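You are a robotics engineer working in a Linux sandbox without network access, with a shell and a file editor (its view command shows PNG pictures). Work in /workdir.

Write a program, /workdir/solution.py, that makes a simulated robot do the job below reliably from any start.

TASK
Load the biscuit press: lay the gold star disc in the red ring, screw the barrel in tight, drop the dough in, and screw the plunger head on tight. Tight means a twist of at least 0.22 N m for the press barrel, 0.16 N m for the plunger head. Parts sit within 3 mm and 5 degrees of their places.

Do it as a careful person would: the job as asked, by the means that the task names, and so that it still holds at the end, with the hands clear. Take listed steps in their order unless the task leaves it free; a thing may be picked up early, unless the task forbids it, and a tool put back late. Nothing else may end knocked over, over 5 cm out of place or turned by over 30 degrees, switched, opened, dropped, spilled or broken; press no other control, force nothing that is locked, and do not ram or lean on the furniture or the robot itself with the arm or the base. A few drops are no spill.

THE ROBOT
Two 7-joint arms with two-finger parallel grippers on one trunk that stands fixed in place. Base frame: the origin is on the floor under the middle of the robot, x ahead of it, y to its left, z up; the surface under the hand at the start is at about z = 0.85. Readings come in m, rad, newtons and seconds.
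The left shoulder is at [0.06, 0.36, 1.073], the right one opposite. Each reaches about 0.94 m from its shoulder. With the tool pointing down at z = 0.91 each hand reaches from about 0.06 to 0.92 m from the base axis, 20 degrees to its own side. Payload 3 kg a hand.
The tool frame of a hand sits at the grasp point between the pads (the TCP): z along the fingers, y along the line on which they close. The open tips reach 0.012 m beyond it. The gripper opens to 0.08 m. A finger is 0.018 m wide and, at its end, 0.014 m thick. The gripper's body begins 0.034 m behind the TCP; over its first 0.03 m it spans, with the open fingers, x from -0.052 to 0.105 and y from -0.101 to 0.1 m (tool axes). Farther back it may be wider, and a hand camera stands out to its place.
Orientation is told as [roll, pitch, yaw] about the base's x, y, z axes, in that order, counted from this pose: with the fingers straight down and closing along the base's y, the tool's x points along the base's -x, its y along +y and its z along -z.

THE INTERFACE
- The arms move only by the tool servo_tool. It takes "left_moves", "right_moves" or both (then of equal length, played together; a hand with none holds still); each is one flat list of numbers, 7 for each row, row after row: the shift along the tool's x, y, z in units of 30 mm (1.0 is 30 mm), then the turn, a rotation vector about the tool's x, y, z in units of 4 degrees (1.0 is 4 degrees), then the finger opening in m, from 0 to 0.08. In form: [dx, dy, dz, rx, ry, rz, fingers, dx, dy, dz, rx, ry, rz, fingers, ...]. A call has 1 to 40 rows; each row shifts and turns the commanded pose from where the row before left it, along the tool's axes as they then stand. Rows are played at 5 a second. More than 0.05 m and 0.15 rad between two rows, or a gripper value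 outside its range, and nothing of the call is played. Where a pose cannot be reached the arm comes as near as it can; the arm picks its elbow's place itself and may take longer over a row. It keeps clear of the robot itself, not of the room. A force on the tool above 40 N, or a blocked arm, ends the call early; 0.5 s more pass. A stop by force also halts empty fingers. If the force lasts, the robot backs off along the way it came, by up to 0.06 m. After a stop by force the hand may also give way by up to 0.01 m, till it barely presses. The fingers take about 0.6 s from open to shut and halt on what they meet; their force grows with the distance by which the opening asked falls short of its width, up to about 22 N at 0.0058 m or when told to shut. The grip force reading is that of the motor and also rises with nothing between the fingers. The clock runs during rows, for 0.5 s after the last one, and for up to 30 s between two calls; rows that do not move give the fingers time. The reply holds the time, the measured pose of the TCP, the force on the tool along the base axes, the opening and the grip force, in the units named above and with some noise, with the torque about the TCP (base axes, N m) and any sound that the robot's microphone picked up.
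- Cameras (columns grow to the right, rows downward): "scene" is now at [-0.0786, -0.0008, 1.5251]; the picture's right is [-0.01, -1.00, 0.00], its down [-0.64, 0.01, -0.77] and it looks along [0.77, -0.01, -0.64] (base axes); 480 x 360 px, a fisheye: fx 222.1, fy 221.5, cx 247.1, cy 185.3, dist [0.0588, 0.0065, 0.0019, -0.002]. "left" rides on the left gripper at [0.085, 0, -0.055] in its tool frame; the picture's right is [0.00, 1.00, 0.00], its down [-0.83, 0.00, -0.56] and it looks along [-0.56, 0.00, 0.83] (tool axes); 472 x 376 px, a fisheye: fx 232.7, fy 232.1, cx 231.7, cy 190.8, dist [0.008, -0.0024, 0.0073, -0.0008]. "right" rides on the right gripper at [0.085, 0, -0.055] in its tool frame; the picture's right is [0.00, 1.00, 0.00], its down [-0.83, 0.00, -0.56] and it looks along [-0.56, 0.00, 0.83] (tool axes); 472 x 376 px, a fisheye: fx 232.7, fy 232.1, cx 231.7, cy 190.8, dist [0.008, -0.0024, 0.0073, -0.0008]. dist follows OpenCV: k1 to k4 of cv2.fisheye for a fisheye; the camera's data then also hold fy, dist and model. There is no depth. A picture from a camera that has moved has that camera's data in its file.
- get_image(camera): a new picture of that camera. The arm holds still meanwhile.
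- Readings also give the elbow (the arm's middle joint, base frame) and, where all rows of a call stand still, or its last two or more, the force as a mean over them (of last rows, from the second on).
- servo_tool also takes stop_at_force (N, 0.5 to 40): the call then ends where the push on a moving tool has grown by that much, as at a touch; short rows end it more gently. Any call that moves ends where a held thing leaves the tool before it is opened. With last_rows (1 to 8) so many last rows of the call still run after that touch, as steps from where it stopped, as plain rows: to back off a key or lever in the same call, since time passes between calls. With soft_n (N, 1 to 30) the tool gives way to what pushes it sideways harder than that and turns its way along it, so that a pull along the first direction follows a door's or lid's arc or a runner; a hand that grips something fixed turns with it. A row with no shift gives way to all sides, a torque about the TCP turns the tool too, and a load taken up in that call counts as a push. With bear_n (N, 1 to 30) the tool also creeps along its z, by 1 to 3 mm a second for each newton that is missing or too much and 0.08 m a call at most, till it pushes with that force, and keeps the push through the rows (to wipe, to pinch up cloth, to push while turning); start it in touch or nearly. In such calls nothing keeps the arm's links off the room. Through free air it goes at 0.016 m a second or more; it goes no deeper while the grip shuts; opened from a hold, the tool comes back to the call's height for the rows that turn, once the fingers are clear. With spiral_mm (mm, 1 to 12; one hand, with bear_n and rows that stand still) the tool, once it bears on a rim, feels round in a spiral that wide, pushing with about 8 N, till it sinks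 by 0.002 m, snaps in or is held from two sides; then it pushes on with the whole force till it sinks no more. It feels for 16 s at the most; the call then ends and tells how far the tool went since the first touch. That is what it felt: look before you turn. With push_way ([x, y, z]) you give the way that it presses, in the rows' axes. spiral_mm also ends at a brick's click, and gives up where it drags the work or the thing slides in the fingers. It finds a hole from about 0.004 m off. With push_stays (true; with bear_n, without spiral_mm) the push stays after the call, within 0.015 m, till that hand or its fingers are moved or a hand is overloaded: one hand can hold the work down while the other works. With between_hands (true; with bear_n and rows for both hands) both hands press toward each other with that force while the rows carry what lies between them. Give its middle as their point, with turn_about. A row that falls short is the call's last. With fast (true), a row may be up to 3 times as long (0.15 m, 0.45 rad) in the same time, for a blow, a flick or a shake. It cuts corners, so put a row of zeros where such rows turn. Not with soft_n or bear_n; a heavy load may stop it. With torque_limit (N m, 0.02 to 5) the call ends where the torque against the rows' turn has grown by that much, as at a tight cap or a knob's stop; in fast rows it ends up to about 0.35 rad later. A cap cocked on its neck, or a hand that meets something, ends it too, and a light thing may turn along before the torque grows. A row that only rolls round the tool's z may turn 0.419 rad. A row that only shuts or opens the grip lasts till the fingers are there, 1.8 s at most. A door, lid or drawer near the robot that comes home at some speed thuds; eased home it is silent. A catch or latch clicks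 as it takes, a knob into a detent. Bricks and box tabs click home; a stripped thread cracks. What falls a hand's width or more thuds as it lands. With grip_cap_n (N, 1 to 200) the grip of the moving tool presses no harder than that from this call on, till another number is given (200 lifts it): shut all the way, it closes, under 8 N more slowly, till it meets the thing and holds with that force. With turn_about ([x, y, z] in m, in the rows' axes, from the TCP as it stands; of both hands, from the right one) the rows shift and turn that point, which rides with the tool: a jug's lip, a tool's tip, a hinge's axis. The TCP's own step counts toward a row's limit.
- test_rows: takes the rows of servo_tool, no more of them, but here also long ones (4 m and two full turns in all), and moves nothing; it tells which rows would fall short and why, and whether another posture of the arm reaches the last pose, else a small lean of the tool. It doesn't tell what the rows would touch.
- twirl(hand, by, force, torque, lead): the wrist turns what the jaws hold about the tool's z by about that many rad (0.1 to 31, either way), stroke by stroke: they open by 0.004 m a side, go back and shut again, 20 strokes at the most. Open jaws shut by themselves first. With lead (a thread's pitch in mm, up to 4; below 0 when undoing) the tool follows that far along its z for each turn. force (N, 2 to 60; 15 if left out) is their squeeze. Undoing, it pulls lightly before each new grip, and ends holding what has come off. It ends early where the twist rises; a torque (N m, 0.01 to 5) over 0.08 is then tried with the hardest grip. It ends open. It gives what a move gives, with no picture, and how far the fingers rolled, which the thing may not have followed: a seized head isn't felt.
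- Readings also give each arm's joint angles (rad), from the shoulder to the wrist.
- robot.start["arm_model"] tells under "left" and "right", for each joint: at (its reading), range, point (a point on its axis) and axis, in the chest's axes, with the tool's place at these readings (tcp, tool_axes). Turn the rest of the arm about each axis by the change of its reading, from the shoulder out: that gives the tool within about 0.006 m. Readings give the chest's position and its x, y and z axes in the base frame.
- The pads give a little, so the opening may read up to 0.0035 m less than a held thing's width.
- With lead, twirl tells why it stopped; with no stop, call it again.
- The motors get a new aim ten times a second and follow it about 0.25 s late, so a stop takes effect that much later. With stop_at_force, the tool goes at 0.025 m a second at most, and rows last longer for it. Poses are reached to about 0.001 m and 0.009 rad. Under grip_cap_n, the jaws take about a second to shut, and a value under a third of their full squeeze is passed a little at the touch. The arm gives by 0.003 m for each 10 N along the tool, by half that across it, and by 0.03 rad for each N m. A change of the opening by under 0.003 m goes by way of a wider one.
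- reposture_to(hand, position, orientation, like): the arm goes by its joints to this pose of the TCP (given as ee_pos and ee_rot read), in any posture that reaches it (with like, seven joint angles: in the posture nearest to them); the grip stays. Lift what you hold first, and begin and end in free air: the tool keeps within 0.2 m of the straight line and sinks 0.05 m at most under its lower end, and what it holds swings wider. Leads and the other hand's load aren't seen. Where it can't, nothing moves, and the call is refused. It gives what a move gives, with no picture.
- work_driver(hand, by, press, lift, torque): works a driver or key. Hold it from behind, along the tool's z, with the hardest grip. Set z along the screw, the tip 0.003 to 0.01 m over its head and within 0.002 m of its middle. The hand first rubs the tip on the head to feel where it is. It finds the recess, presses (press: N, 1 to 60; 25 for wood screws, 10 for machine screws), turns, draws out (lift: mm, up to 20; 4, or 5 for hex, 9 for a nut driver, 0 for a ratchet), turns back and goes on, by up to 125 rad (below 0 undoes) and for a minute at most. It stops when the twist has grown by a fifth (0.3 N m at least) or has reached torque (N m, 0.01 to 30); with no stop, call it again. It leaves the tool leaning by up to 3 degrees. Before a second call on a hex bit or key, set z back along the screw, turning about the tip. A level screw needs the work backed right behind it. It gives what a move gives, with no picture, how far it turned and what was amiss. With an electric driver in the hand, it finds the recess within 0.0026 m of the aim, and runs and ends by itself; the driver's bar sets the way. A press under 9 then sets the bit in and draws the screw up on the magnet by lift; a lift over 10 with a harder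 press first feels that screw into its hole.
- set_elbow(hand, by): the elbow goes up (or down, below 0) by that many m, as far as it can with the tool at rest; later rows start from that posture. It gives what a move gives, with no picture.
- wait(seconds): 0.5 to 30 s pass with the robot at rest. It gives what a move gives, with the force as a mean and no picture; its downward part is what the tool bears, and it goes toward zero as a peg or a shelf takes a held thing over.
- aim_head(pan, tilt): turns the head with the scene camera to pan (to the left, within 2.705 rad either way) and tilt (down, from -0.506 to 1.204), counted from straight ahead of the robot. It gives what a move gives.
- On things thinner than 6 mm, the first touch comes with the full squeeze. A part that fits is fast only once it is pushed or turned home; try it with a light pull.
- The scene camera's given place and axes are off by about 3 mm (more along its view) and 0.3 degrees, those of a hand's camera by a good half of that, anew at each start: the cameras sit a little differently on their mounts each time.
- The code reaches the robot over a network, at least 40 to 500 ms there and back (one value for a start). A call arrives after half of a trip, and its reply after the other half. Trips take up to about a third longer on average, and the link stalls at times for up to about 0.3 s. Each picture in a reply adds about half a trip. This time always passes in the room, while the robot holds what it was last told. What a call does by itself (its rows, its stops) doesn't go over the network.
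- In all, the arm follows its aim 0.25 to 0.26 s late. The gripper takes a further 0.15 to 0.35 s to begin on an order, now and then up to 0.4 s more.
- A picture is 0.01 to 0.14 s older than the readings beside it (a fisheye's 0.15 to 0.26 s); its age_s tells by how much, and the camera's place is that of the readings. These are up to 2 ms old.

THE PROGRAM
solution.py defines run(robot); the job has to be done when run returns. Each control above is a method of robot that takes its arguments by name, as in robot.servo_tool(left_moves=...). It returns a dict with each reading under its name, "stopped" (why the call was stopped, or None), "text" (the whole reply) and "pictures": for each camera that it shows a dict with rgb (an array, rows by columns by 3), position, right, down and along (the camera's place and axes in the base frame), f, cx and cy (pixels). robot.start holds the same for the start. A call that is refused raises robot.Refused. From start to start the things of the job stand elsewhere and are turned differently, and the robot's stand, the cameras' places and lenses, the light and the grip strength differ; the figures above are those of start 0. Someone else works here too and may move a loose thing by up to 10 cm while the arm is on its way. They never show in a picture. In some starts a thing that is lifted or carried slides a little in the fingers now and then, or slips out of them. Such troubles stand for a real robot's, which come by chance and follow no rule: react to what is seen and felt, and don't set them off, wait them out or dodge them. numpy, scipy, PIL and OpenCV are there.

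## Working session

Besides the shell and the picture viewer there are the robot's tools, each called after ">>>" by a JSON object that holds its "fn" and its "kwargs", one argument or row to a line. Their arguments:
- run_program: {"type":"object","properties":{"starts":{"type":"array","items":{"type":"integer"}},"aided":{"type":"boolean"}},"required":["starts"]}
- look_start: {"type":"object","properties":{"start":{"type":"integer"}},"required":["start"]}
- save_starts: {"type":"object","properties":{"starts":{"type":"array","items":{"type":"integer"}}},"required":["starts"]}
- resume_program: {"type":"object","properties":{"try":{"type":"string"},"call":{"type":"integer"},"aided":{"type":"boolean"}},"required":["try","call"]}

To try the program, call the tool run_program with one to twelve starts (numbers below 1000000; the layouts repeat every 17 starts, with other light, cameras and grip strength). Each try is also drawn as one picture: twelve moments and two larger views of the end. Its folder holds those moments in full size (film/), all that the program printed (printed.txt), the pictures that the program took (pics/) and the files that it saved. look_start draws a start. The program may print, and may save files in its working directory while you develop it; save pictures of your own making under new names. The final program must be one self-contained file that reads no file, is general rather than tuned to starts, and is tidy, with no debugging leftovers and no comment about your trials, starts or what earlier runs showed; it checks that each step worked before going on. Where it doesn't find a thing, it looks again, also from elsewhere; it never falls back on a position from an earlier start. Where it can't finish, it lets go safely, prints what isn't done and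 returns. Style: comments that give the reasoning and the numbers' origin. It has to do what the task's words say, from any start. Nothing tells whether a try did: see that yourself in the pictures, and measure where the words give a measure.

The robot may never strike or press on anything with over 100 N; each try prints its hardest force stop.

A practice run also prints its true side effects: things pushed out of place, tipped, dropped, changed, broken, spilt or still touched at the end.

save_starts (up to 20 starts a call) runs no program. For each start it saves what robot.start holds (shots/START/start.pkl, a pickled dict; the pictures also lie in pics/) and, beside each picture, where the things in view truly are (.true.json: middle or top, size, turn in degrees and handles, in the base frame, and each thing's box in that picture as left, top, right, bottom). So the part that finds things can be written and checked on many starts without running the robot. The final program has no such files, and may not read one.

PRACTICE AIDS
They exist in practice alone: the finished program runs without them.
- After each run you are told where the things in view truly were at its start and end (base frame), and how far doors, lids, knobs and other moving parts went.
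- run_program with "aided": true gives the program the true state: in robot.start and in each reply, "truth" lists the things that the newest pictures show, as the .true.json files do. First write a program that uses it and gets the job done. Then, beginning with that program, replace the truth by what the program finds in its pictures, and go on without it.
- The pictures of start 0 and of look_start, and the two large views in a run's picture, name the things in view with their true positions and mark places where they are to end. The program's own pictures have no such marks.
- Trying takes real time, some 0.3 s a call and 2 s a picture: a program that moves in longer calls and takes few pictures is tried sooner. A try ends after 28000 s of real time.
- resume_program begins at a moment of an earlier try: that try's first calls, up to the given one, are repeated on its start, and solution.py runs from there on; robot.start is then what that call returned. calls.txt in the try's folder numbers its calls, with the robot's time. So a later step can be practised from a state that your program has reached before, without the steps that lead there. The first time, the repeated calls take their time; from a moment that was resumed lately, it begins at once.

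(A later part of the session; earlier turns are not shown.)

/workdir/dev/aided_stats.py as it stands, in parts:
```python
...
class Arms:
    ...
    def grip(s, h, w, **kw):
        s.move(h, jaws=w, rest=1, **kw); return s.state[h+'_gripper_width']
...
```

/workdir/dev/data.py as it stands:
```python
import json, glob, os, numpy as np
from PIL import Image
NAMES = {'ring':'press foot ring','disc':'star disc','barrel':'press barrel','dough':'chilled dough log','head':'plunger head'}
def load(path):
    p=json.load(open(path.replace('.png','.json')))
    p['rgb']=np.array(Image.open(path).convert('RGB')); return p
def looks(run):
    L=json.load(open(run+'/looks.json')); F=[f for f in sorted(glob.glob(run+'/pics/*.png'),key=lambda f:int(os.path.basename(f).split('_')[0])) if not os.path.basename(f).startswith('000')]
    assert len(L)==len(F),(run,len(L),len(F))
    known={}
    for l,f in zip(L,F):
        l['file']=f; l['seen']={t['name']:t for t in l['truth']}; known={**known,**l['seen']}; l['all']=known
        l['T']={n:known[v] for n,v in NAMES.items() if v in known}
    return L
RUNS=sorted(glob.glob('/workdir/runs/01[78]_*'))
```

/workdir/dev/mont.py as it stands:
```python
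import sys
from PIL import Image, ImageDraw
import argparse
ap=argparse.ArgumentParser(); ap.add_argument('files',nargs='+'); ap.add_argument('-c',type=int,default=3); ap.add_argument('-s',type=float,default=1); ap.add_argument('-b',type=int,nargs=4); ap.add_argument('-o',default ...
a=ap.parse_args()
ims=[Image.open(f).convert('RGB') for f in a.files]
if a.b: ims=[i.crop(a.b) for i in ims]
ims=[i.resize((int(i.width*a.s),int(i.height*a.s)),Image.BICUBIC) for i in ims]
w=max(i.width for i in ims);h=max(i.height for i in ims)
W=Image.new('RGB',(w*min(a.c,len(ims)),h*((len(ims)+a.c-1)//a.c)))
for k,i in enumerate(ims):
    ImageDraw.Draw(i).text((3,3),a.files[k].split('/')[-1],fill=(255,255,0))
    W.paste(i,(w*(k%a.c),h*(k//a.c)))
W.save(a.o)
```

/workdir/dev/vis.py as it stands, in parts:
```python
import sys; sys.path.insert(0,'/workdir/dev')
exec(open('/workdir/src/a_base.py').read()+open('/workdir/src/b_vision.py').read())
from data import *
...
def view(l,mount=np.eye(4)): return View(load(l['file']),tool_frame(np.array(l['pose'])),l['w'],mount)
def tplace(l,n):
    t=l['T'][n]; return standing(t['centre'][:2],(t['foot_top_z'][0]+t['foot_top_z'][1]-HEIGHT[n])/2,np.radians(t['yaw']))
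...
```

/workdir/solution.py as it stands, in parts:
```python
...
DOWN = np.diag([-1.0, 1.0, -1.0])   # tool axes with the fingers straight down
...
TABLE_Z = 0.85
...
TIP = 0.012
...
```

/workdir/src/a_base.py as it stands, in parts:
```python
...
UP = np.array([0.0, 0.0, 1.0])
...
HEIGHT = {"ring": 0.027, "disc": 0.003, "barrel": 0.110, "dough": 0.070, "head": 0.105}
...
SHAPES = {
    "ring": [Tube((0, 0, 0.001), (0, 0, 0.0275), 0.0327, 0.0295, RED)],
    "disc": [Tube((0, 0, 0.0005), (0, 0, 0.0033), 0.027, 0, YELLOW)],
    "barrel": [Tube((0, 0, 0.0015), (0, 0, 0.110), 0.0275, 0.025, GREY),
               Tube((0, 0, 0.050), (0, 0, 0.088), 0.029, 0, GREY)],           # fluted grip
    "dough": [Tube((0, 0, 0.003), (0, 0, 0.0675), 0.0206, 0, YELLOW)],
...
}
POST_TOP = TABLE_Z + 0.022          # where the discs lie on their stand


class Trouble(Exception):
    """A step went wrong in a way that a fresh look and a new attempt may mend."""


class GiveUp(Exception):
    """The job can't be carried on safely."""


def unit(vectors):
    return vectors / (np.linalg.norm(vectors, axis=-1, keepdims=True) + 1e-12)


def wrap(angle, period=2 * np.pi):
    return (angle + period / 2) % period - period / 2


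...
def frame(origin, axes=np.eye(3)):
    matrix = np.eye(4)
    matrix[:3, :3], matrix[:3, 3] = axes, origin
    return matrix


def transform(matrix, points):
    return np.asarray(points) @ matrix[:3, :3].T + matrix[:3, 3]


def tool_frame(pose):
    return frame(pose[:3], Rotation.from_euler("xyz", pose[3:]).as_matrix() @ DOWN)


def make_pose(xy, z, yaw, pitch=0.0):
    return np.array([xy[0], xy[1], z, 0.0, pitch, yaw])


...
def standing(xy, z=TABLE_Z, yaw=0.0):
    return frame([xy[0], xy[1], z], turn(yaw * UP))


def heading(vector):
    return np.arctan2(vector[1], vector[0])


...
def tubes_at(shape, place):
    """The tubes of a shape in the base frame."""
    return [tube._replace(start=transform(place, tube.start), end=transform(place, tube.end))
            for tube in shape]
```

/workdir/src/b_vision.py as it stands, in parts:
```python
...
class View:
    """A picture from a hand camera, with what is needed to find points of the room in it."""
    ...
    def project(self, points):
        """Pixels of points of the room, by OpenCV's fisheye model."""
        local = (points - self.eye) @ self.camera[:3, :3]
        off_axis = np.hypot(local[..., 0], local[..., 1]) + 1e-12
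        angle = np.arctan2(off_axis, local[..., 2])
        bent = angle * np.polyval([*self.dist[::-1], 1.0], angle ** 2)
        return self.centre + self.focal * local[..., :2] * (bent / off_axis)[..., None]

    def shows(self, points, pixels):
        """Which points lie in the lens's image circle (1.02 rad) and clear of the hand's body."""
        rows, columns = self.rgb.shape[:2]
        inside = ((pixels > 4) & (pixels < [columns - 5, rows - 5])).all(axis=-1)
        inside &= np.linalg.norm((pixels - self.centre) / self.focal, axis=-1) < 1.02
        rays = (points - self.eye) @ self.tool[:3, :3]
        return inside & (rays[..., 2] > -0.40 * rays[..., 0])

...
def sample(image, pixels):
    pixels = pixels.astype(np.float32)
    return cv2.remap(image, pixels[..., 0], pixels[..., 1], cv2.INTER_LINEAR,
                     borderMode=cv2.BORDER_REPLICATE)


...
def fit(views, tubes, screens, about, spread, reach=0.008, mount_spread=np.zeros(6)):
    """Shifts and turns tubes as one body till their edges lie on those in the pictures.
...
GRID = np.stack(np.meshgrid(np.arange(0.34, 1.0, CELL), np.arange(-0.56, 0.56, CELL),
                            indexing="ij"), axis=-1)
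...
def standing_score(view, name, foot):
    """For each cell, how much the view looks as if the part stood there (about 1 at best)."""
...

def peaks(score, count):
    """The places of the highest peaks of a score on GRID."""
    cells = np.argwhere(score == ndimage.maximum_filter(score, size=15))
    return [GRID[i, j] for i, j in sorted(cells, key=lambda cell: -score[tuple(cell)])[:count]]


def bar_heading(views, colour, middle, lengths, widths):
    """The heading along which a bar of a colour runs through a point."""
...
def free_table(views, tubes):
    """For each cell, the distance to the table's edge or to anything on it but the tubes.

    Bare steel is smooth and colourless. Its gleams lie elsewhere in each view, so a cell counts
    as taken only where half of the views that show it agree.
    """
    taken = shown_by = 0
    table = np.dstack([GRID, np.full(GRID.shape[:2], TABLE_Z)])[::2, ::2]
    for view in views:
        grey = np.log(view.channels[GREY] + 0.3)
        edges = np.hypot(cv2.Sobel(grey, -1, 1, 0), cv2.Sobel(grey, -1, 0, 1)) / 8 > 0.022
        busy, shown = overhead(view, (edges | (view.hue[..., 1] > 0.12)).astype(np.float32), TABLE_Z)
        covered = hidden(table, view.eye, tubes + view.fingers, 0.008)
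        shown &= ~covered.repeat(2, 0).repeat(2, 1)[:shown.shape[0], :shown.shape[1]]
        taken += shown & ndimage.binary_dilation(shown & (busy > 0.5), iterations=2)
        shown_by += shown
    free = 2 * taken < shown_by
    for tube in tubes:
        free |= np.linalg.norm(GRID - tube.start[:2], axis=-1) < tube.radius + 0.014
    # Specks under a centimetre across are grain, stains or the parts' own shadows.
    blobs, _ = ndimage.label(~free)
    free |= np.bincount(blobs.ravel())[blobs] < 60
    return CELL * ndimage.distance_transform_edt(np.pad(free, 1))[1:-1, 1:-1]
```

View /workdir/start0/pics/000_scene.png

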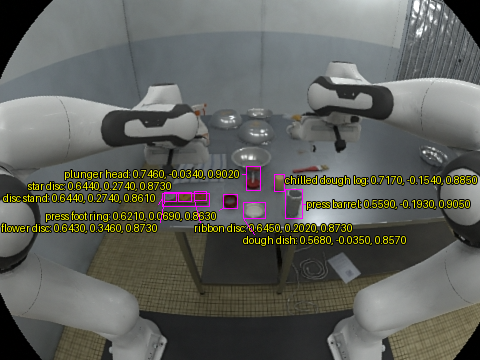

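```bash
cd /workdir && python dev/mont.py runs/018_start10/pics/00[1-9]_*.png -c 3 -s 0.9; ls runs/018_start10/pics | head -20; python - <<'E'
import json,glob,numpy as np
for s in range(17):
    f=glob.glob(f'shots/{s}/**/*scene*.true.json',recursive=True)
    if not f: print(s,'none'); continue
    T=json.load(open(f[0])); T=T if isinstance(T,list) else T.get('things',T)
    print(s,' '.join('%s(%.2f,%.2f,%d)'%(t['name'].split()[-1] if 'disc' not in t['name'] else t['name'].split()[0],*t['centre'][:2],t['yaw']) for t in T if t['name'] not in('ribbon disc','flower disc','disc stand')))
E
cat runs/018_start10/printed.txt | head -40
```

```text
000_left.json
000_left.png
000_right.json
000_right.png
000_scene.json
000_scene.png
003_left.json
003_left.png
006_left.json
006_left.png
010_right.json
010_right.png
012_right.json
012_right.png
017_right.json
017_right.png
020_right.json
020_right.png
022_right.json
022_right.png
0 ring(0.62,0.07,-72) star(0.64,0.27,-89) log(0.72,-0.15,-179) barrel(0.56,-0.19,-160) head(0.75,-0.03,75) dish(0.57,-0.04,-90)
1 ring(0.75,0.01,150) star(0.73,0.21,-89) log(0.56,-0.04,102) barrel(0.62,0.04,-18) head(0.73,-0.21,-158) dish(0.62,-0.09,-90)
2 ring(0.64,-0.03,-2) star(0.61,0.16,-76) log(0.68,-0.37,-58) barrel(0.71,-0.12,127) head(0.81,-0.30,-112) dish(0.62,-0.14,-90)
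  INHAND disc gripped [ 3. -0.  2.] was [ 3. -0.  2.] tilt 1 w 0.0536 t 0.0
  disc off [ 0. -1.] [0.862, 0.865] 0 t 72.8 grip 27.6
  INHAND barrel lifted [-4. -0. 35.] was [-3. -0. 35.] tilt 1 w 0.0542 t 1.4
  INHAND barrel carried [-3. -1. 35.] was [-3. -0. 35.] tilt 1 w 0.0542 t 3.5
  INHAND barrel hover [-3. -0. 35.] was [-3. -0. 35.] tilt 1 w 0.0542 t 4.8
  barrel off [0. 0.] [0.874, 0.984] 0 t 97.4 grip 28.1
  INHAND dough gripped [ 4.  0. 23.] was [ 4.  0. 23.] tilt 0 w 0.0417 t 0.0
      | 112.4 stopped in row 9 (left hand): the held thing left the tool; the commanded pose is now the measured one
  INHAND dough lifted [  6.   1. 174.] was [ 4.  0. 23.] tilt 13 w 0.0003 t 2.6
  LOST dough lifted from [0.502  0.1048 0.908 ] hand [0.5007 0.1053 1.0621] now [0.498, 0.117, 0.885] tilt 0
      | 126.9 heard: thud
      | 126.9 stopped in row 9 (left hand): the held thing left the tool; the commanded pose is now the measured one
  INHAND dough lifted [ -1.  24. 178.] was [-1. -0. 25.] tilt 0 w 0.0003 t 2.9
  LOST dough lifted from [0.4985 0.1183 0.9104] hand [0.4965 0.1157 1.0628] now [0.51, 0.136, 0.885] tilt 0
  dough off [ 0. -1.] [0.865, 0.935] 0 t 152.5 grip 28.0
  head off [0. 0.] [0.981, 1.086] 0 t 178.0 grip 27.9Traceback (most recent call last):
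  File "<stdin>", line 6, in <module>
  File "<stdin>", line 6, in <genexpr>
KeyError: 'yaw'
```

View /tmp/m.png

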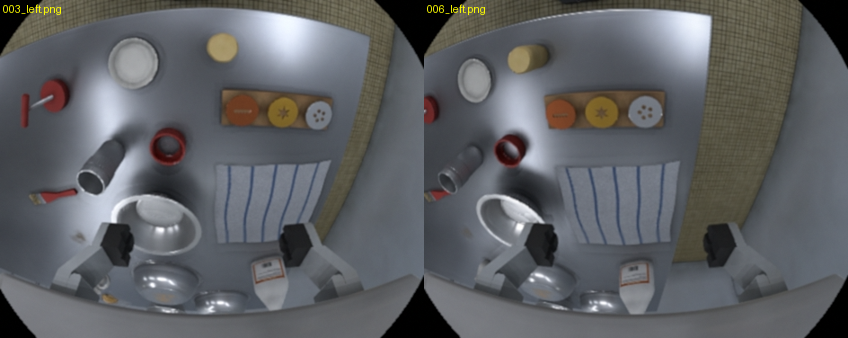

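```bash
cd /workdir && python - <<'E'
import json,glob,numpy as np
for s in range(17):
    f=glob.glob(f'shots/{s}/**/*scene*.true.json',recursive=True)
    if not f: print(s,'none'); continue
    T=json.load(open(f[0])); T=T if isinstance(T,list) else T.get('things',T)
    print(s,' '.join('%s(%.2f,%.2f,%s)'%(t['name'].split()[-1] if 'disc' not in t['name'] else t['name'].split()[0],*t['centre'][:2],t.get('yaw')) for t in T if t['name'] not in('ribbon disc','flower disc','disc stand')))
print(json.dumps(T[0]))
E
head -c 1500 runs/018_start10/calls.txt; cat runs/018_start10/pics/003_left.json; grep -h -A1 "MOVED\|LOST" runs/01[678]*/printed.txt | grep "MOVED\|LOST"
```

```text
0 ring(0.62,0.07,-72.0) star(0.64,0.27,-89.0) log(0.72,-0.15,-179.0) barrel(0.56,-0.19,-160.0) head(0.75,-0.03,75.0) dish(0.57,-0.04,-90.0)
1 ring(0.75,0.01,150.0) star(0.73,0.21,-89.0) log(0.56,-0.04,102.0) barrel(0.62,0.04,-18.0) head(0.73,-0.21,-158.0) dish(0.62,-0.09,-90.0)
2 ring(0.64,-0.03,-2.0) star(0.61,0.16,-76.0) log(0.68,-0.37,-58.0) barrel(0.71,-0.12,127.0) head(0.81,-0.30,-112.0) dish(0.62,-0.14,-90.0)
3 ring(0.65,0.04,-63.0) star(0.71,0.21,-78.0) log(0.74,-0.14,85.0) barrel(0.72,-0.06,-6.0) head(0.59,0.14,177.0) dish(0.62,-0.09,-90.0) cloth(0.95,0.19,None)
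4 ring(0.66,-0.23,6.0) star(0.60,0.19,-75.0) log(0.55,-0.05,-133.0) barrel(0.64,0.02,68.0) head(0.73,-0.02,-168.0) dish(0.55,-0.12,-85.0) cloth(0.90,0.19,None)
5 ring(0.63,-0.08,53.0) star(0.60,0.11,-96.0) log(0.50,0.13,48.0) barrel(0.67,-0.27,164.0) head(0.52,-0.33,22.0) cloth(0.85,0.09,None) dish(0.52,-0.18,-90.0) bowl(0.86,-0.18,-90.0)
6 ring(0.63,-0.02,70.0) star(0.68,0.15,-85.0) log(0.67,-0.23,-83.0) barrel(0.79,-0.14,-21.0) head(0.79,-0.27,-156.0) dish(0.62,-0.14,-90.0) cloth(0.95,0.14,None)
7 ring(0.79,-0.07,-15.0) star(0.67,0.31,-78.0) log(0.84,0.08,139.0) barrel(0.71,0.13,12.0) head(0.72,-0.18,-123.0) dish(0.67,0.01,-90.0) brush(0.97,-0.30,-78.0)
8 ring(0.70,-0.07,-1.0) star(0.60,0.16,-99.0) log(0.48,0.17,-133.0) barrel(0.49,0.07,142.0) head(0.59,-0.25,-20.0) dish(0.52,-0.04,-90.0) brush(0.82,-0.35,-78.0)
9 ring(0.65,0.05,49.0) star(0.52,0.17,-69.0) log(0.48,-0.01,63.0) barrel(0.55,-0.27,-63.0) head(0.63,-0.16,-67.0) dish(0.52,-0.14,-90.0) bowl(0.86,-0.13,-90.0) brush(0.82,-0.45,-78.0) cloth(0.85,0.14,None)
10 ring(0.68,0.01,-119.0) star(0.60,0.22,-90.0) log(0.50,0.11,39.0) barrel(0.69,-0.11,137.0) head(0.55,-0.21,153.0) dish(0.52,-0.04,-90.0) brush(0.82,-0.35,-78.0) cloth(0.85,0.24,None)
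11 ring(0.59,-0.24,-9.0) star(0.62,0.18,-77.0) log(0.73,0.10,-152.0) barrel(0.60,0.01,179.0) head(0.75,-0.25,126.0) dish(0.57,-0.09,-90.0)
12 ring(0.53,0.20,76.0) star(0.62,0.22,-91.0) log(0.74,0.09,56.0) barrel(0.73,-0.01,-64.0) head(0.73,-0.13,-36.0) dish(0.57,0.01,-90.0)
13 ring(0.75,-0.08,-123.0) star(0.55,0.16,-80.0) log(0.66,-0.01,169.0) barrel(0.72,0.26,-135.0) head(0.69,0.09,-24.0) dish(0.57,-0.04,-90.0)
14 ring(0.74,-0.05,-56.0) star(0.72,0.21,-106.0) log(0.58,0.07,-96.0) barrel(0.65,0.03,-93.0) head(0.61,-0.22,6.0) dish(0.62,-0.09,-90.0)
15 ring(0.61,0.02,-5.0) star(0.55,0.26,-120.0) log(0.56,-0.14,19.0) barrel(0.71,0.05,-89.0) head(0.69,-0.12,21.0) dish(0.52,-0.04,-90.0) cloth(0.85,0.24,None)
16 ring(0.76,0.04,5.0) star(0.66,0.27,-87.0) log(0.57,0.20,-27.0) barrel(0.62,0.10,-52.0) head(0.78,-0.13,-61.0) dish(0.62,-0.04,-90.0)
{"name": "press foot ring", "centre": [0.757, 0.043, 0.863], "size": [0.066, 0.066, 0.027], "yaw": 5.0, "tilt": 0, "foot_top_z": [0.85, 0.877], "box": [236, 183, 250, 196]}
1 2.6 s servo_tool
2 4.7 s servo_tool
3 4.8 s get_image
4 6.8 s servo_tool
5 6.9 s get_image
6 8.5 s servo_tool
7 12.0 s servo_tool
8 12.1 s get_image
9 14.1 s servo_tool
10 14.2 s get_image
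11 16.6 s servo_tool
12 18.1 s servo_tool
13 21.7 s servo_tool
14 21.7 s get_image
15 26.1 s servo_tool
16 26.2 s get_image
17 30.6 s servo_tool
18 30.7 s get_image
19 36.5 s servo_tool
20 37.3 s servo_tool
21 40.7 s servo_tool
22 40.7 s get_image
23 45.1 s servo_tool
24 45.2 s get_image
25 49.6 s servo_tool
26 49.7 s get_image
27 50.5 s servo_tool
28 54.1 s servo_tool
29 54.1 s get_image
30 56.0 s servo_tool
31 56.0 s get_image
32 57.4 s servo_tool
33 57.5 s get_image
34 59.2 s servo_tool
35 59.3 s get_image
36 61.0 s servo_tool
37 61.0 s get_image
38 63.8 s servo_tool
39 63.9 s get_image
40 65.5 s servo_tool
41 65.6 s get_image
42 66.6 s servo_tool
43 68.5 s servo_tool
44 68.5 s get_image
45 69.8 s servo_tool
46 71.1 s servo_tool
47 71.2 s get_image
48 72.8 s servo_tool
49 72.9 s get_image
50 76.3 s servo_tool
51 77.1 s servo_tool
52 80.4 s servo_tool
53 80.5 s get_image
54 81.9 s servo_tool
55 82.0 s get_image
56 83.8 s servo_tool
57 83.8 s get_image
58 85.8 s servo_tool
59 85.8 s get_image
60 87.2 s servo_tool
61 87.3 s get_image
62 89.3 s servo_tool
63 89.4 s get_image
64 90.6 s servo_tool
65 90.6 s get_image
66 91.7 s servo_tool
67 93.5 s servo_tool
68 93.5 s get_image
69 94.7 s servo_tool
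70 96.1 s servo_tool
71 96.2 s get_image
72 97.4 s servo_tool
73 97.4 s get_image
74 100.9 s s{"position": [0.4976, 0.0891, 1.2071], "right": [0.0004, 1.0, 0.0007], "down": [0.8278, -0.0007, 0.5609], "along": [0.5609, 0.0003, -0.8278], "f": 232.7, "cx": 231.7, "cy": 190.8, "fy": 232.1, "dist": [0.008, -0.0024, 0.0073, -0.0008], "model": "fisheye", "age_s": 0.187}  MOVED dough at hand z 0.9500000000000001 [ 0.667 -0.225] [0.583, -0.26, 0.885] -2.0
  LOST dough lifted from [0.502  0.1048 0.908 ] hand [0.5007 0.1053 1.0621] now [0.498, 0.117, 0.885] tilt 0
  LOST dough lifted from [0.4985 0.1183 0.9104] hand [0.4965 0.1157 1.0628] now [0.51, 0.136, 0.885] tilt 0
  MOVED ring at hand z 0.907 [0.531 0.197] [0.538, 0.099, 0.863] -4.0
  MOVED head at hand z 0.985 [ 0.609 -0.218] [0.607, -0.279, 0.902] 14.0
  MOVED head at hand z 0.985 [ 0.779 -0.127] [0.742, -0.208, 0.902] 6.0
  MOVED barrel at hand z 1.03 [ 0.715 -0.122] [0.763, -0.17, 0.905] 3.0
  MOVED head at hand z 0.985 [ 0.629 -0.159] [0.7, -0.135, 0.902] 2.0
```

```bash
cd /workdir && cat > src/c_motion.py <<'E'


# ---------------------------------------------------------------------------------------------
# Moving an arm

class Arm:
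    """One arm with its gripper and camera.

    Moves count from the measured pose, so each one also takes out what the one before missed.
    """

    def __init__(self, robot, side, readings):
        self.robot, self.side, self.readings = robot, side, readings
        self.sign = 1 if side == "left" else -1
        self.shoulder = np.add(readings["chest position"], [0.06, 0.36 * self.sign, 0])
        self.parking = make_pose((0.45, 0.40 * self.sign), 1.17, 0.0)
        self.jaws = OPEN
        self.mount = None       # the camera's true seat, once it has been measured

    def read(self, name):
        return np.array(self.readings[f"{self.side}_{name}"])

    @property
    def pose(self):
        """With the fingers down, the last joint's angle is about the yaw less the bearing."""
        pose = np.r_[self.read("ee_pos"), self.read("ee_rot")]
        rough = self.bearing(pose) + self.sign * self.read("joint angles")[6]
        pose[5] = rough + wrap(pose[5] - rough)
        return pose

    @property
    def tool(self):
        return tool_frame(self.pose)

    def bearing(self, point):
        return heading(point[:2] - self.shoulder[:2])

    def yaw_range(self, point):
        """The yaws that the wrist allows over a point, 0.3 rad short of its last joint's ends."""
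        return np.sort(self.bearing(point) + self.sign * np.array([-3.3, 1.8]))

    def slack(self, pose):
        """How much farther the arm could stretch at a pose, with a centimetre kept in hand.

        By the arm's model the wrist lies 0.21 m behind the TCP and 0.088 m off the tool's axis,
        and at most 0.717 m from the shoulder.
        """
        wrist = transform(tool_frame(pose), (0, 0, -0.21)) - self.shoulder
        return 0.707 - np.hypot(np.hypot(*wrist[:2]) - 0.088, wrist[2])

    def within_reach(self, pose):
        """The pose, drawn in towards the shoulder if it lies too far out."""
        inwards = np.r_[unit(self.shoulder[:2] - pose[:2]), 0, 0, 0, 0]
        return pose + inwards * 1.2 * max(0.0, 0.005 - self.slack(pose))

    def move(self, *poses, step=0.04, swing=0.13, rest=2, **options):
        """Goes straight from pose to pose, then rests; tells why it was stopped, if it was.

        step and swing are a row's length in m and rad. Two rows of rest outlast both the arm's
        lag and a picture's age.
        """
        path = [self.pose]
        for goal in poses:
            change = goal - path[-1]
            count = max(np.linalg.norm(change[:3]) / step, np.linalg.norm(change[3:]) / swing)
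            path += list(np.linspace(path[-1], goal, int(np.ceil(count)) + 1)[1:])
        frames = [tool_frame(pose) for pose in path + path[-1:] * rest]
        rows = []
        for here, there in zip(frames, frames[1:]):
            shift = np.linalg.inv(here) @ there
            twist = Rotation.from_matrix(shift[:3, :3]).as_rotvec()
            rows.append([*shift[:3, 3] / 0.03, *twist / np.radians(4), self.jaws])
        for first in range(0, len(rows), 40):
            moves = {f"{self.side}_moves": np.ravel(rows[first:first + 40]).tolist()}
            self.readings.update(self.robot.servo_tool(**moves, **options))
            if self.readings["stopped"]:
                return self.readings["stopped"]
        return None

    def go(self, *poses, **options):
        """A move that has to run to its end and arrive."""
        stopped = self.move(*poses, **options)
        if stopped or np.linalg.norm((self.pose - poses[-1])[:3]) > 0.02:
            raise Trouble(f"the {self.side} hand didn't get there ({stopped or 'fell short'})")

    def settle(self, pose):
        """Goes to a pose nearby and takes out the arm's sag, down to half a millimetre."""
        for _ in range(4):
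            self.go(pose, step=0.015)
            if np.linalg.norm((self.pose - pose)[:2]) < 0.0005:
                break

    def feel_down(self, pose, force=3.0):
        """Lowers the hand slowly towards a pose; tells whether something stopped it."""
        return self.move(pose, step=0.004, stop_at_force=force) is not None

    def set_jaws(self, opening):
        self.jaws = opening
        self.move(rest=1)

    def look(self):
        picture = self.robot.get_image(camera=self.side)["pictures"][self.side]
        mount = np.eye(4) if self.mount is None else self.mount
        return View(picture, self.tool, self.read("gripper_width"), mount)


# ---------------------------------------------------------------------------------------------
# Keeping the hand clear of things

def hand_points(opening):
    """Points on the hand's underside, in the tool's axes: the fingers' twelve first."""
    fingers = [(x, side * (opening / 2 + out), z) for x in (-0.009, 0.009) for side in (-1, 1)
               for out, z in ((0, TIP), (0.016, TIP), (0.025, -0.02))]
    body = [(x, y, -PALM) for x in (-0.03, 0.03) for y in np.linspace(-0.104, 0.104, 11)]
    wrist = [(-0.055, y, z) for y in (-0.03, 0, 0.03) for z in (-0.044, -0.08, -0.12)]
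    camera = [(x, y, -0.049) for x in (0.05, 0.07, 0.09, 0.111) for y in (-0.022, 0, 0.022)]
    return np.array(fingers + body + wrist + camera)


def top_of(tube):
    level = np.linalg.norm(unit(tube.end - tube.start)[:2])
    return max(tube.start[2], tube.end[2]) + tube.radius * level


def distance_aside(points, tube):
    """How far points lie beside a tube, seen from above."""
    axis, offsets = (tube.end - tube.start)[:2], points[..., :2] - tube.start[:2]
    along = np.clip(offsets @ axis / (axis @ axis + 1e-12), 0, 1)
    return np.linalg.norm(offsets - along[..., None] * axis, axis=-1) - tube.radius


def clearance(points, tubes):
    """The room left to points that come straight down to their places among the tubes.

    Heights are known better than places, so room above a thing counts double.
    """
    gaps = [np.maximum(distance_aside(points, tube), 2 * (points[:, 2] - top_of(tube))).min()
            for tube in tubes]
    return min(gaps + [3 * (points[:, 2].min() - TABLE_Z)])


def pose_holding(grip, foot, yaw):
    """The hand's pose that holds a part upright, with its foot at a point.

    grip is the part's place in the tool's frame.
    """
    x, y, z = DOWN @ grip[:3, 2]
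    pose = np.array([0, 0, 0, np.arctan2(y, z), -np.arcsin(x), yaw])
    pose[:3] = foot - transform(tool_frame(pose), grip[:3, 3])
    return pose
E
python - <<'E'
import pickle,numpy as np
for s in range(17):
    st=pickle.load(open(f'/workdir/shots/{s}/start.pkl','rb'))
    print(s,st['chest position'],np.round(st['left_ee_pos'],2),st['left_ee_rot'],np.round(st['right_ee_pos'],2),st['right_ee_rot'], st['left_joint angles'][6],st['right_joint angles'][6])
print(st.keys()); print(st['pictures']['left'].keys())
E
```

```text
0 [-0.0001, 0.0, 1.073] [0.5  0.22 1.12] [0.0, 0.0, 0.0] [ 0.55 -0.27  1.17] [0.0, 0.0, 0.0] 0.278 0.166
1 [0.0001, 0.0001, 1.073] [0.51 0.27 1.2 ] [0.0, 0.0, 0.0] [ 0.52 -0.24  1.19] [0.0, 0.0, 0.0] 0.18 0.23
2 [0.0, 0.0, 1.0731] [0.63 0.11 1.18] [0.0, 0.0, 0.0] [ 0.54 -0.29  1.19] [0.0, 0.0, 0.0] 0.424 0.134
3 [0.0001, -0.0, 1.0731] [0.6  0.23 1.11] [0.0, 0.0, 0.0] [ 0.52 -0.24  1.19] [0.0, 0.0, 0.0] 0.237 0.225
4 [0.0, -0.0002, 1.073] [0.67 0.19 1.2 ] [0.0, 0.0, 0.0] [ 0.48 -0.3   1.19] [0.0, 0.0, 0.0] 0.279 0.12
5 [0.0, -0.0001, 1.0728] [0.61 0.11 1.1 ] [0.0, 0.0, 0.0] [ 0.55 -0.32  1.2 ] [0.0, 0.0, 0.0] 0.436 0.075
6 [-0.0001, -0.0002, 1.073] [0.64 0.13 1.11] [0.0, 0.0, 0.0] [ 0.55 -0.3   1.11] [0.0, 0.0, 0.0] 0.384 0.12
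7 [0.0001, -0.0001, 1.0727] [0.55 0.33 1.15] [0.0, 0.0, 0.0] [ 0.65 -0.2   1.15] [0.0, 0.0, 0.0] 0.052 0.274
8 [0.0, -0.0002, 1.0728] [0.5  0.16 1.17] [0.0, 0.0, 0.0] [ 0.57 -0.25  1.15] [0.0, 0.0, 0.0] 0.389 0.195
9 [-0.0, 0.0, 1.0732] [0.53 0.24 1.13] [0.0, 0.0, 0.0] [ 0.63 -0.28  1.2 ] [0.0, 0.0, 0.0] 0.229 0.133
10 [0.0, 0.0002, 1.073] [0.57 0.31 1.18] [0.0, 0.0, 0.0] [ 0.51 -0.21  1.1 ] [0.0, 0.0, 0.0] 0.082 0.288
11 [-0.0001, -0.0001, 1.073] [0.51 0.18 1.15] [0.0, 0.0, 0.0] [ 0.52 -0.35  1.19] [0.0, 0.0, 0.0] 0.346 0.028
12 [-0.0002, 0.0001, 1.073] [0.48 0.25 1.14] [0.0, 0.0, 0.0] [ 0.49 -0.16  1.17] [0.0, 0.0, 0.0] 0.22 0.403
13 [0.0001, -0.0001, 1.0732] [0.47 0.24 1.16] [0.0, 0.0, 0.0] [ 0.53 -0.15  1.13] [0.0, 0.0, 0.0] 0.241 0.398
14 [0.0002, -0.0, 1.0731] [0.59 0.29 1.19] [-0.002, 0.0, -0.002] [ 0.61 -0.23  1.15] [0.0, 0.0, 0.0] 0.122 0.225
15 [0.0, -0.0, 1.0731] [0.56 0.21 1.16] [0.0, 0.0, 0.0] [ 0.53 -0.26  1.2 ] [0.0, 0.0, 0.0] 0.274 0.188
16 [-0.0002, 0.0, 1.0731] [0.56 0.27 1.14] [0.0, 0.0, 0.0] [ 0.53 -0.16  1.13] [0.0, 0.0, 0.0] 0.169 0.386
dict_keys(['stopped', 'text', 'time_s', 'left_ee_pos', 'left_ee_rot', 'left_ft_force', 'left_wrist_torque', 'left_gripper_width', 'left_finger_force', 'left_joint angles', 'left_elbow', 'right_ee_pos', 'right_ee_rot', 'right_ft_force', 'right_wrist_torque', 'right_gripper_width', 'right_finger_force', 'right_joint angles', 'right_elbow', 'chest position', 'chest axes', 'head pan, tilt', 'pictures', 'arm_model'])
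dict_keys(['position', 'right', 'down', 'along', 'f', 'cx', 'cy', 'fy', 'dist', 'model', 'age_s', 'rgb'])
```

```bash
cd /workdir && python - <<'E'
import re
s=open('src/a_base.py').read()
s=s.replace('''POST_TOP = TABLE_Z + 0.022          # where the discs lie on their stand
''','''POST_TOP = TABLE_Z + 0.022          # where the discs lie on their stand
DISC_SPACING = 0.072                # the star disc lies between the other two
LEDGE = TABLE_Z + 0.012             # where it lies in the ring
CLUTTER_TOP = TABLE_Z + 0.062       # the mixing bowl, the tallest thing near that is no part

# Both threads are right-handed. They meet with the upper part 3 mm inside the lower one, and are
# home after three turns.
BASE = {"disc": "ring", "barrel": "ring", "dough": "barrel", "head": "barrel"}
LEAD_IN = 0.003
PITCH = 0.003
HOME = {"barrel": LEDGE + 0.003, "head": LEDGE + 0.101}     # the height of the foot when tight
''')
open('src/a_base.py','w').write(s)
s=open('src/b_vision.py').read()
s=s.replace('''def peaks(score, count):
    """The places of the highest peaks of a score on GRID."""
    cells = np.argwhere(score == ndimage.maximum_filter(score, size=15))
    return [GRID[i, j] for i, j in sorted(cells, key=lambda cell: -score[tuple(cell)])[:count]]
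''','''def peaks(score, count):
    """The highest peaks of a score on GRID, as cells."""
    cells = map(tuple, np.argwhere((score == ndimage.maximum_filter(score, size=15)) & (score > 0)))
    return sorted(cells, key=lambda cell: -score[cell])[:count]
''')
s=s.replace('''    # Specks under a centimetre across are grain, stains or the parts' own shadows.
    blobs, _ = ndimage.label(~free)
    free |= np.bincount(blobs.ravel())[blobs] < 60
''','''    # Specks under 3 cm across are stains or shadows; smooth islands are the insides of things.
    blobs, _ = ndimage.label(~free)
    free |= np.bincount(blobs.ravel())[blobs] < 250
    islands, _ = ndimage.label(free)
    free = islands == np.bincount(islands[free]).argmax()
''')
open('src/b_vision.py','w').write(s)
E
cat > src/b2_scene.py <<'E'


# ---------------------------------------------------------------------------------------------
# What is known of the table

class Scene:
    """Where the parts are, as far as the pictures have told."""

    def __init__(self):
        self.places = {}        # the parts that are in the open
        self.inside = set()     # the disc and the dough, once they are in the press
        self.other_discs = []
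        self.free = None

    def tubes(self, names):
        return [tube for name in names for tube in tubes_at(SHAPES[name], self.places[name])]

    def tubes_except(self, names):
        return self.tubes(name for name in self.places if name not in names) + self.other_discs

    def on_press(self, name):
        """Whether a part is in or on its base. Side by side they would be 4 cm apart or more."""
        if name in self.inside:
            return True
        if name not in self.places or BASE[name] not in self.places:
            return False
        return np.linalg.norm((self.places[name] - self.places[BASE[name]])[:2, 3]) < 0.015

    def press(self):
        return ["ring"] + [name for name in HOME if self.on_press(name)]

    def follow(self, view, names, least=0.45):
        """Brings the place of parts that stand together up to date; tells if they are there.

        What stands on the table can only have slid; anything else may be higher, lower or aslant.
        """
        place = self.places[names[0]]
        loose = abs(place[2, 3] - TABLE_Z) > 1e-6 or names == ["disc"]
        spread = [0.005, 0.005, 0.003 * loose, 0.03 * loose, 0.03 * loose, 0.1 * ("head" in names)]
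        found = fit([view], self.tubes(names), self.tubes_except(names), place, spread)
        if found.support < least or found.in_sight < 0.1:
            return False
        for name in names:
            self.places[name] = found.shift @ self.places[name]
        return True

    def gone(self, view):
        """The tall parts and the ring that should be in plain sight, and aren't."""
        missing = []
        for name in set(self.places) - {"disc"}:
            found = fit([view], self.tubes([name]), self.tubes_except([name]), self.places[name],
                        [0.003, 0.003, 0, 0, 0, 0])
            if found.in_sight > 0.5 and found.support < 0.3:
                missing.append(name)
        return missing

    def dough_in_barrel(self, view):
        """Dough fills the view into the bore with its yellow; the bare steel there is bluish."""
        across = np.linspace(-0.014, 0.014, 9)
        mouth = transform(self.places["barrel"],
                          [[(x, y, HEIGHT["barrel"]) for x in across] for y in across])
        pixels = view.project(mouth)
        return view.shows(mouth, pixels).all() and np.median(sample(view.hue, pixels)[..., 1]) > 0.07

    def search(self, views, name, feet):
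        """Looks for a part that stands at one of these heights, clear of those found so far."""
        best, most = None, LEAST_EVIDENCE[name]
        for foot in feet:
            score = np.sort([standing_score(view, name, foot) for view in views], axis=0)[-2:].mean(0)
            for cell in peaks(score, 3):
                place = standing(GRID[cell], foot)
                if name == "head":
                    yaw = bar_heading(views, "red", transform(place, (0, 0, 0.099)),
                                      np.arange(0.008, 0.028, 0.004), [0])
                    place = standing(GRID[cell], foot, yaw)
                if name != "disc" and any(np.linalg.norm(other[:2, 3] - GRID[cell]) < 0.03
                                          for other in self.places.values()):
                    continue
                spread = [0.005, 0.005, 0.004 * (foot > TABLE_Z and name != "disc"), 0, 0,
                          0.2 * (name == "head")]
                found = fit(views, tubes_at(SHAPES[name], place), self.tubes(self.places), place, spread)
                if score[cell] * found.support > most:
                    best, most = found.shift @ place, score[cell] * found.support
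        return best

    def survey(self, views):
        """Finds all parts afresh, from the top of the press down; gives those that are missing."""
        places = self.places = {}
        self.inside = set()

        def note(name, feet):
            place = self.search(views, name, feet)
            if place is not None:
                places[name] = place

        def lifted(name):
            return name in places and places[name][2, 3] > LEDGE - 0.004

        note("head", [TABLE_Z, HOME["head"] + 0.005])
        if lifted("head"):
            places["barrel"] = standing(places["head"][:2, 3], HOME["barrel"])
        else:
            note("barrel", [TABLE_Z, HOME["barrel"] + 0.005])
        if lifted("barrel"):
            places["ring"] = standing(places["barrel"][:2, 3])
            self.inside.add("disc")
        else:
            note("ring", [TABLE_Z])
            note("disc", [POST_TOP, LEDGE, TABLE_Z])
        if lifted("head") or lifted("barrel") and any(map(self.dough_in_barrel, views)):
            self.inside.add("dough")
        else:
            note("dough", [TABLE_Z])
        if "disc" in places and abs(places["disc"][2, 3] - POST_TOP) < 0.001:
            middle = places["disc"][:3, 3]
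            yaw = bar_heading(views, "wood", middle - 0.01 * UP, np.arange(0.03, 0.1, 0.005),
                              np.arange(-0.028, 0.03, 0.008))
            stand = standing(middle, POST_TOP, yaw)
            self.other_discs = [tube for side in (-1, 1) for tube in
                                tubes_at(SHAPES["disc"], stand @ frame([side * DISC_SPACING, 0, 0]))]
        self.free = free_table(views, self.tubes(set(places) - {"disc"}))
        return [name for name in SHAPES if name not in places and name not in self.inside]


LEAST_EVIDENCE = {"ring": 0.1, "disc": 0.1, "barrel": 0.1, "dough": 0.1, "head": 0.1}
E
cat > dev/vis.py.new <<'E'
E
rm dev/vis.py.new
sed -i "s#exec(open('/workdir/src/a_base.py').read()+open('/workdir/src/b_vision.py').read())#import glob as _g\nexec(''.join(open(f).read() for f in ['/workdir/src/'+n+'.py' for n in ('a_base','b_vision','b2_scene','c_motion','d_job')] if _g.glob(f)))#" dev/vis.py
cat > dev/t_detect.py <<'E'
from vis import *
import time
for r in RUNS:
    L=looks(r); V=[view(l) for l in L[:4]]; P={n:tplace(L[3],n) for n in NAMES}; out=[]; t0=time.time()
    for n,feet in (('head',[.85,.968]),('barrel',[.85,.87]),('ring',[.85]),('disc',[.872,.862,.85]),('dough',[.85])):
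        row=[]
        for foot in feet:
            score=np.sort([standing_score(v,n,foot) for v in V],axis=0)[-2:].mean(0); T=F=(0,0,0)
            for c in peaks(score,3):
                xy=GRID[c]
                yaw=bar_heading(V,'red',np.r_[xy,foot+0.099],np.arange(0.008,0.028,0.004),[0]) if n=='head' else 0
                pl=standing(xy,foot,yaw)
                if n=='ring' and np.linalg.norm(xy-P['head'][:2,3])<.03: continue
                f=fit(V,tubes_at(SHAPES[n],pl),[],pl,[.005,.005,.004*(foot>.85 and n!='disc'),0,0,.2*(n=='head')]); q=f.shift@pl
                e=(score[c]*f.support,score[c],f.support)
                if np.linalg.norm(q[:3,3]-P[n][:3,3])<0.008: T=max(T,e)
                else: F=max(F,e)
            row.append(('T%.2f*%.2f '%T[1:] if T[0] else '')+'f%.2f*%.2f'%F[1:])
        out.append(n[:2]+' '+', '.join(row))
    print(r[-2:],' | '.join(out),'%.0fs'%(time.time()-t0))
E
cd dev && python t_detect.py
```

```text
t3 he T0.92*0.67 f0.49*0.08, f0.31*0.06 | ba T0.87*0.45 f0.37*0.25, T0.42*0.36 f0.47*0.17 | ri T0.79*0.91 f0.30*0.13 | di T0.97*0.93 f0.01*0.10, f0.95*0.67, f0.85*0.30 | do T0.81*0.62 f0.12*0.12 12s
t4 he T0.89*0.69 f0.48*0.08, f0.38*0.09 | ba T0.94*0.63 f0.43*0.12, f0.50*0.21 | ri T0.77*0.77 f0.31*0.18 | di T0.98*0.94 f0.01*0.24, f0.95*0.55, f0.83*0.23 | do T0.90*0.76 f0.22*0.28 8s
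t5 he T0.93*0.76 f0.49*0.10, f0.40*0.10 | ba T0.88*0.55 f0.41*0.23, T0.44*0.66 f0.44*0.16 | ri T0.84*0.66 f0.32*0.15 | di T0.96*0.62 f0.00*0.11, f0.96*0.58, f0.86*0.22 | do T0.91*0.82 f0.11*0.17 12s
t6 he T0.90*0.82 f0.49*0.07, f0.34*0.08 | ba T0.75*0.64 f0.35*0.19, f0.49*0.41 | ri T0.81*0.88 f0.33*0.16 | di T0.97*0.91 f0.01*0.15, f0.93*0.35, f0.81*0.24 | do T0.83*0.97 f0.20*0.13 13s
t7 he T0.91*0.87 f0.47*0.10, f0.36*0.08 | ba T0.85*0.68 f0.44*0.17, T0.46*0.71 f0.53*0.18 | ri T0.79*0.98 f0.31*0.16 | di T0.97*0.93 f0.00*0.15, f0.96*0.49, f0.83*0.26 | do T0.79*0.88 f0.37*0.13 13s
t8 he T0.94*0.67 f0.49*0.09, f0.33*0.11 | ba T0.90*0.55 f0.37*0.14, f0.57*0.28 | ri T0.79*0.88 f0.32*0.09 | di T0.97*0.86 f0.01*0.15, f0.93*0.40, f0.80*0.21 | do T0.88*0.56 f0.24*0.33 13s
10 he T0.94*0.83 f0.55*0.10, f0.34*0.08 | ba T0.94*0.64 f0.36*0.23, T0.46*0.73 f0.44*0.20 | ri T0.85*0.95 f0.30*0.06 | di T0.98*1.00 f0.00*0.15, f0.96*0.40, f0.83*0.24 | do T0.91*0.93 f0.14*0.35 13s
11 he T0.90*0.66 f0.47*0.06, f0.32*0.07 | ba T0.86*0.49 f0.37*0.16, T0.44*0.50 f0.41*0.14 | ri T0.83*0.72 f0.34*0.15 | di T0.98*0.78 f0.00*0.22, f0.94*0.55, f0.84*0.23 | do T0.82*0.78 f0.37*0.06 13s
12 he T0.92*0.86 f0.69*0.42, f0.38*0.07 | ba T0.86*0.73 f0.39*0.17, f0.54*0.23 | ri T0.94*0.89 f0.36*0.14 | di T0.99*1.00 f0.00*0.17, f0.93*0.37, f0.79*0.23 | do T0.82*0.96 f0.36*0.06 12s
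13 he T0.92*0.81 f0.49*0.10, f0.35*0.11 | ba T0.76*0.67 f0.40*0.22, T0.46*0.71 f0.45*0.27 | ri T0.81*0.86 f0.31*0.08 | di T0.98*1.00 f0.00*0.15, f0.95*0.33, f0.80*0.19 | do T0.83*0.92 f0.17*0.36 13s
14 he T0.94*0.64 f0.48*0.09, f0.31*0.12 | ba T0.94*0.55 f0.42*0.17, f0.53*0.20 | ri T0.79*0.72 f0.30*0.19 | di T0.97*0.77 f0.00*0.17, f0.94*0.41, f0.81*0.25 | do T0.88*0.62 f0.32*0.06 14s
15 he T0.91*0.85 f0.52*0.09, f0.40*0.08 | ba T0.87*0.77 f0.37*0.17, T0.55*0.40 f0.46*0.24 | ri T0.85*0.93 f0.31*0.11 | di T0.97*1.00 f0.00*0.11, f0.94*0.50, f0.80*0.27 | do T0.89*0.88 f0.20*0.22 14s
16 he T0.90*0.52 f0.50*0.06, f0.39*0.09 | ba T0.92*0.46 f0.39*0.15, f0.58*0.20 | ri T0.78*0.57 f0.30*0.10 | di T0.97*0.58 f0.00*0.16, f0.93*0.55, f0.84*0.42 | do T0.86*0.80 f0.22*0.14 13s
19 he T0.87*0.71 f0.48*0.13, f0.27*0.05 | ba T0.94*0.58 f0.47*0.15, f0.44*0.27 | ri T0.83*0.94 f0.36*0.15 | di T0.97*0.96 f0.00*0.11, f0.94*0.37, f0.82*0.19 | do T0.82*0.90 f0.20*0.16 13s
t2 he T0.89*0.71 f0.48*0.08, f0.26*0.05 | ba T0.94*0.68 f0.41*0.14, T0.49*0.34 f0.53*0.17 | ri T0.85*0.92 f0.36*0.17 | di T0.97*1.00 f0.00*0.12, f0.92*0.33, f0.80*0.24 | do T0.82*0.94 f0.11*0.13 14s
t9 he T0.93*0.65 f0.55*0.12, f0.37*0.06 | ba T0.96*0.77 f0.34*0.13, T0.49*0.78 f0.39*0.19 | ri T0.82*0.73 f0.31*0.14 | di T0.99*0.74 f0.00*0.09, f0.95*0.52, f0.83*0.22 | do T0.89*0.67 f0.17*0.35 14s
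```

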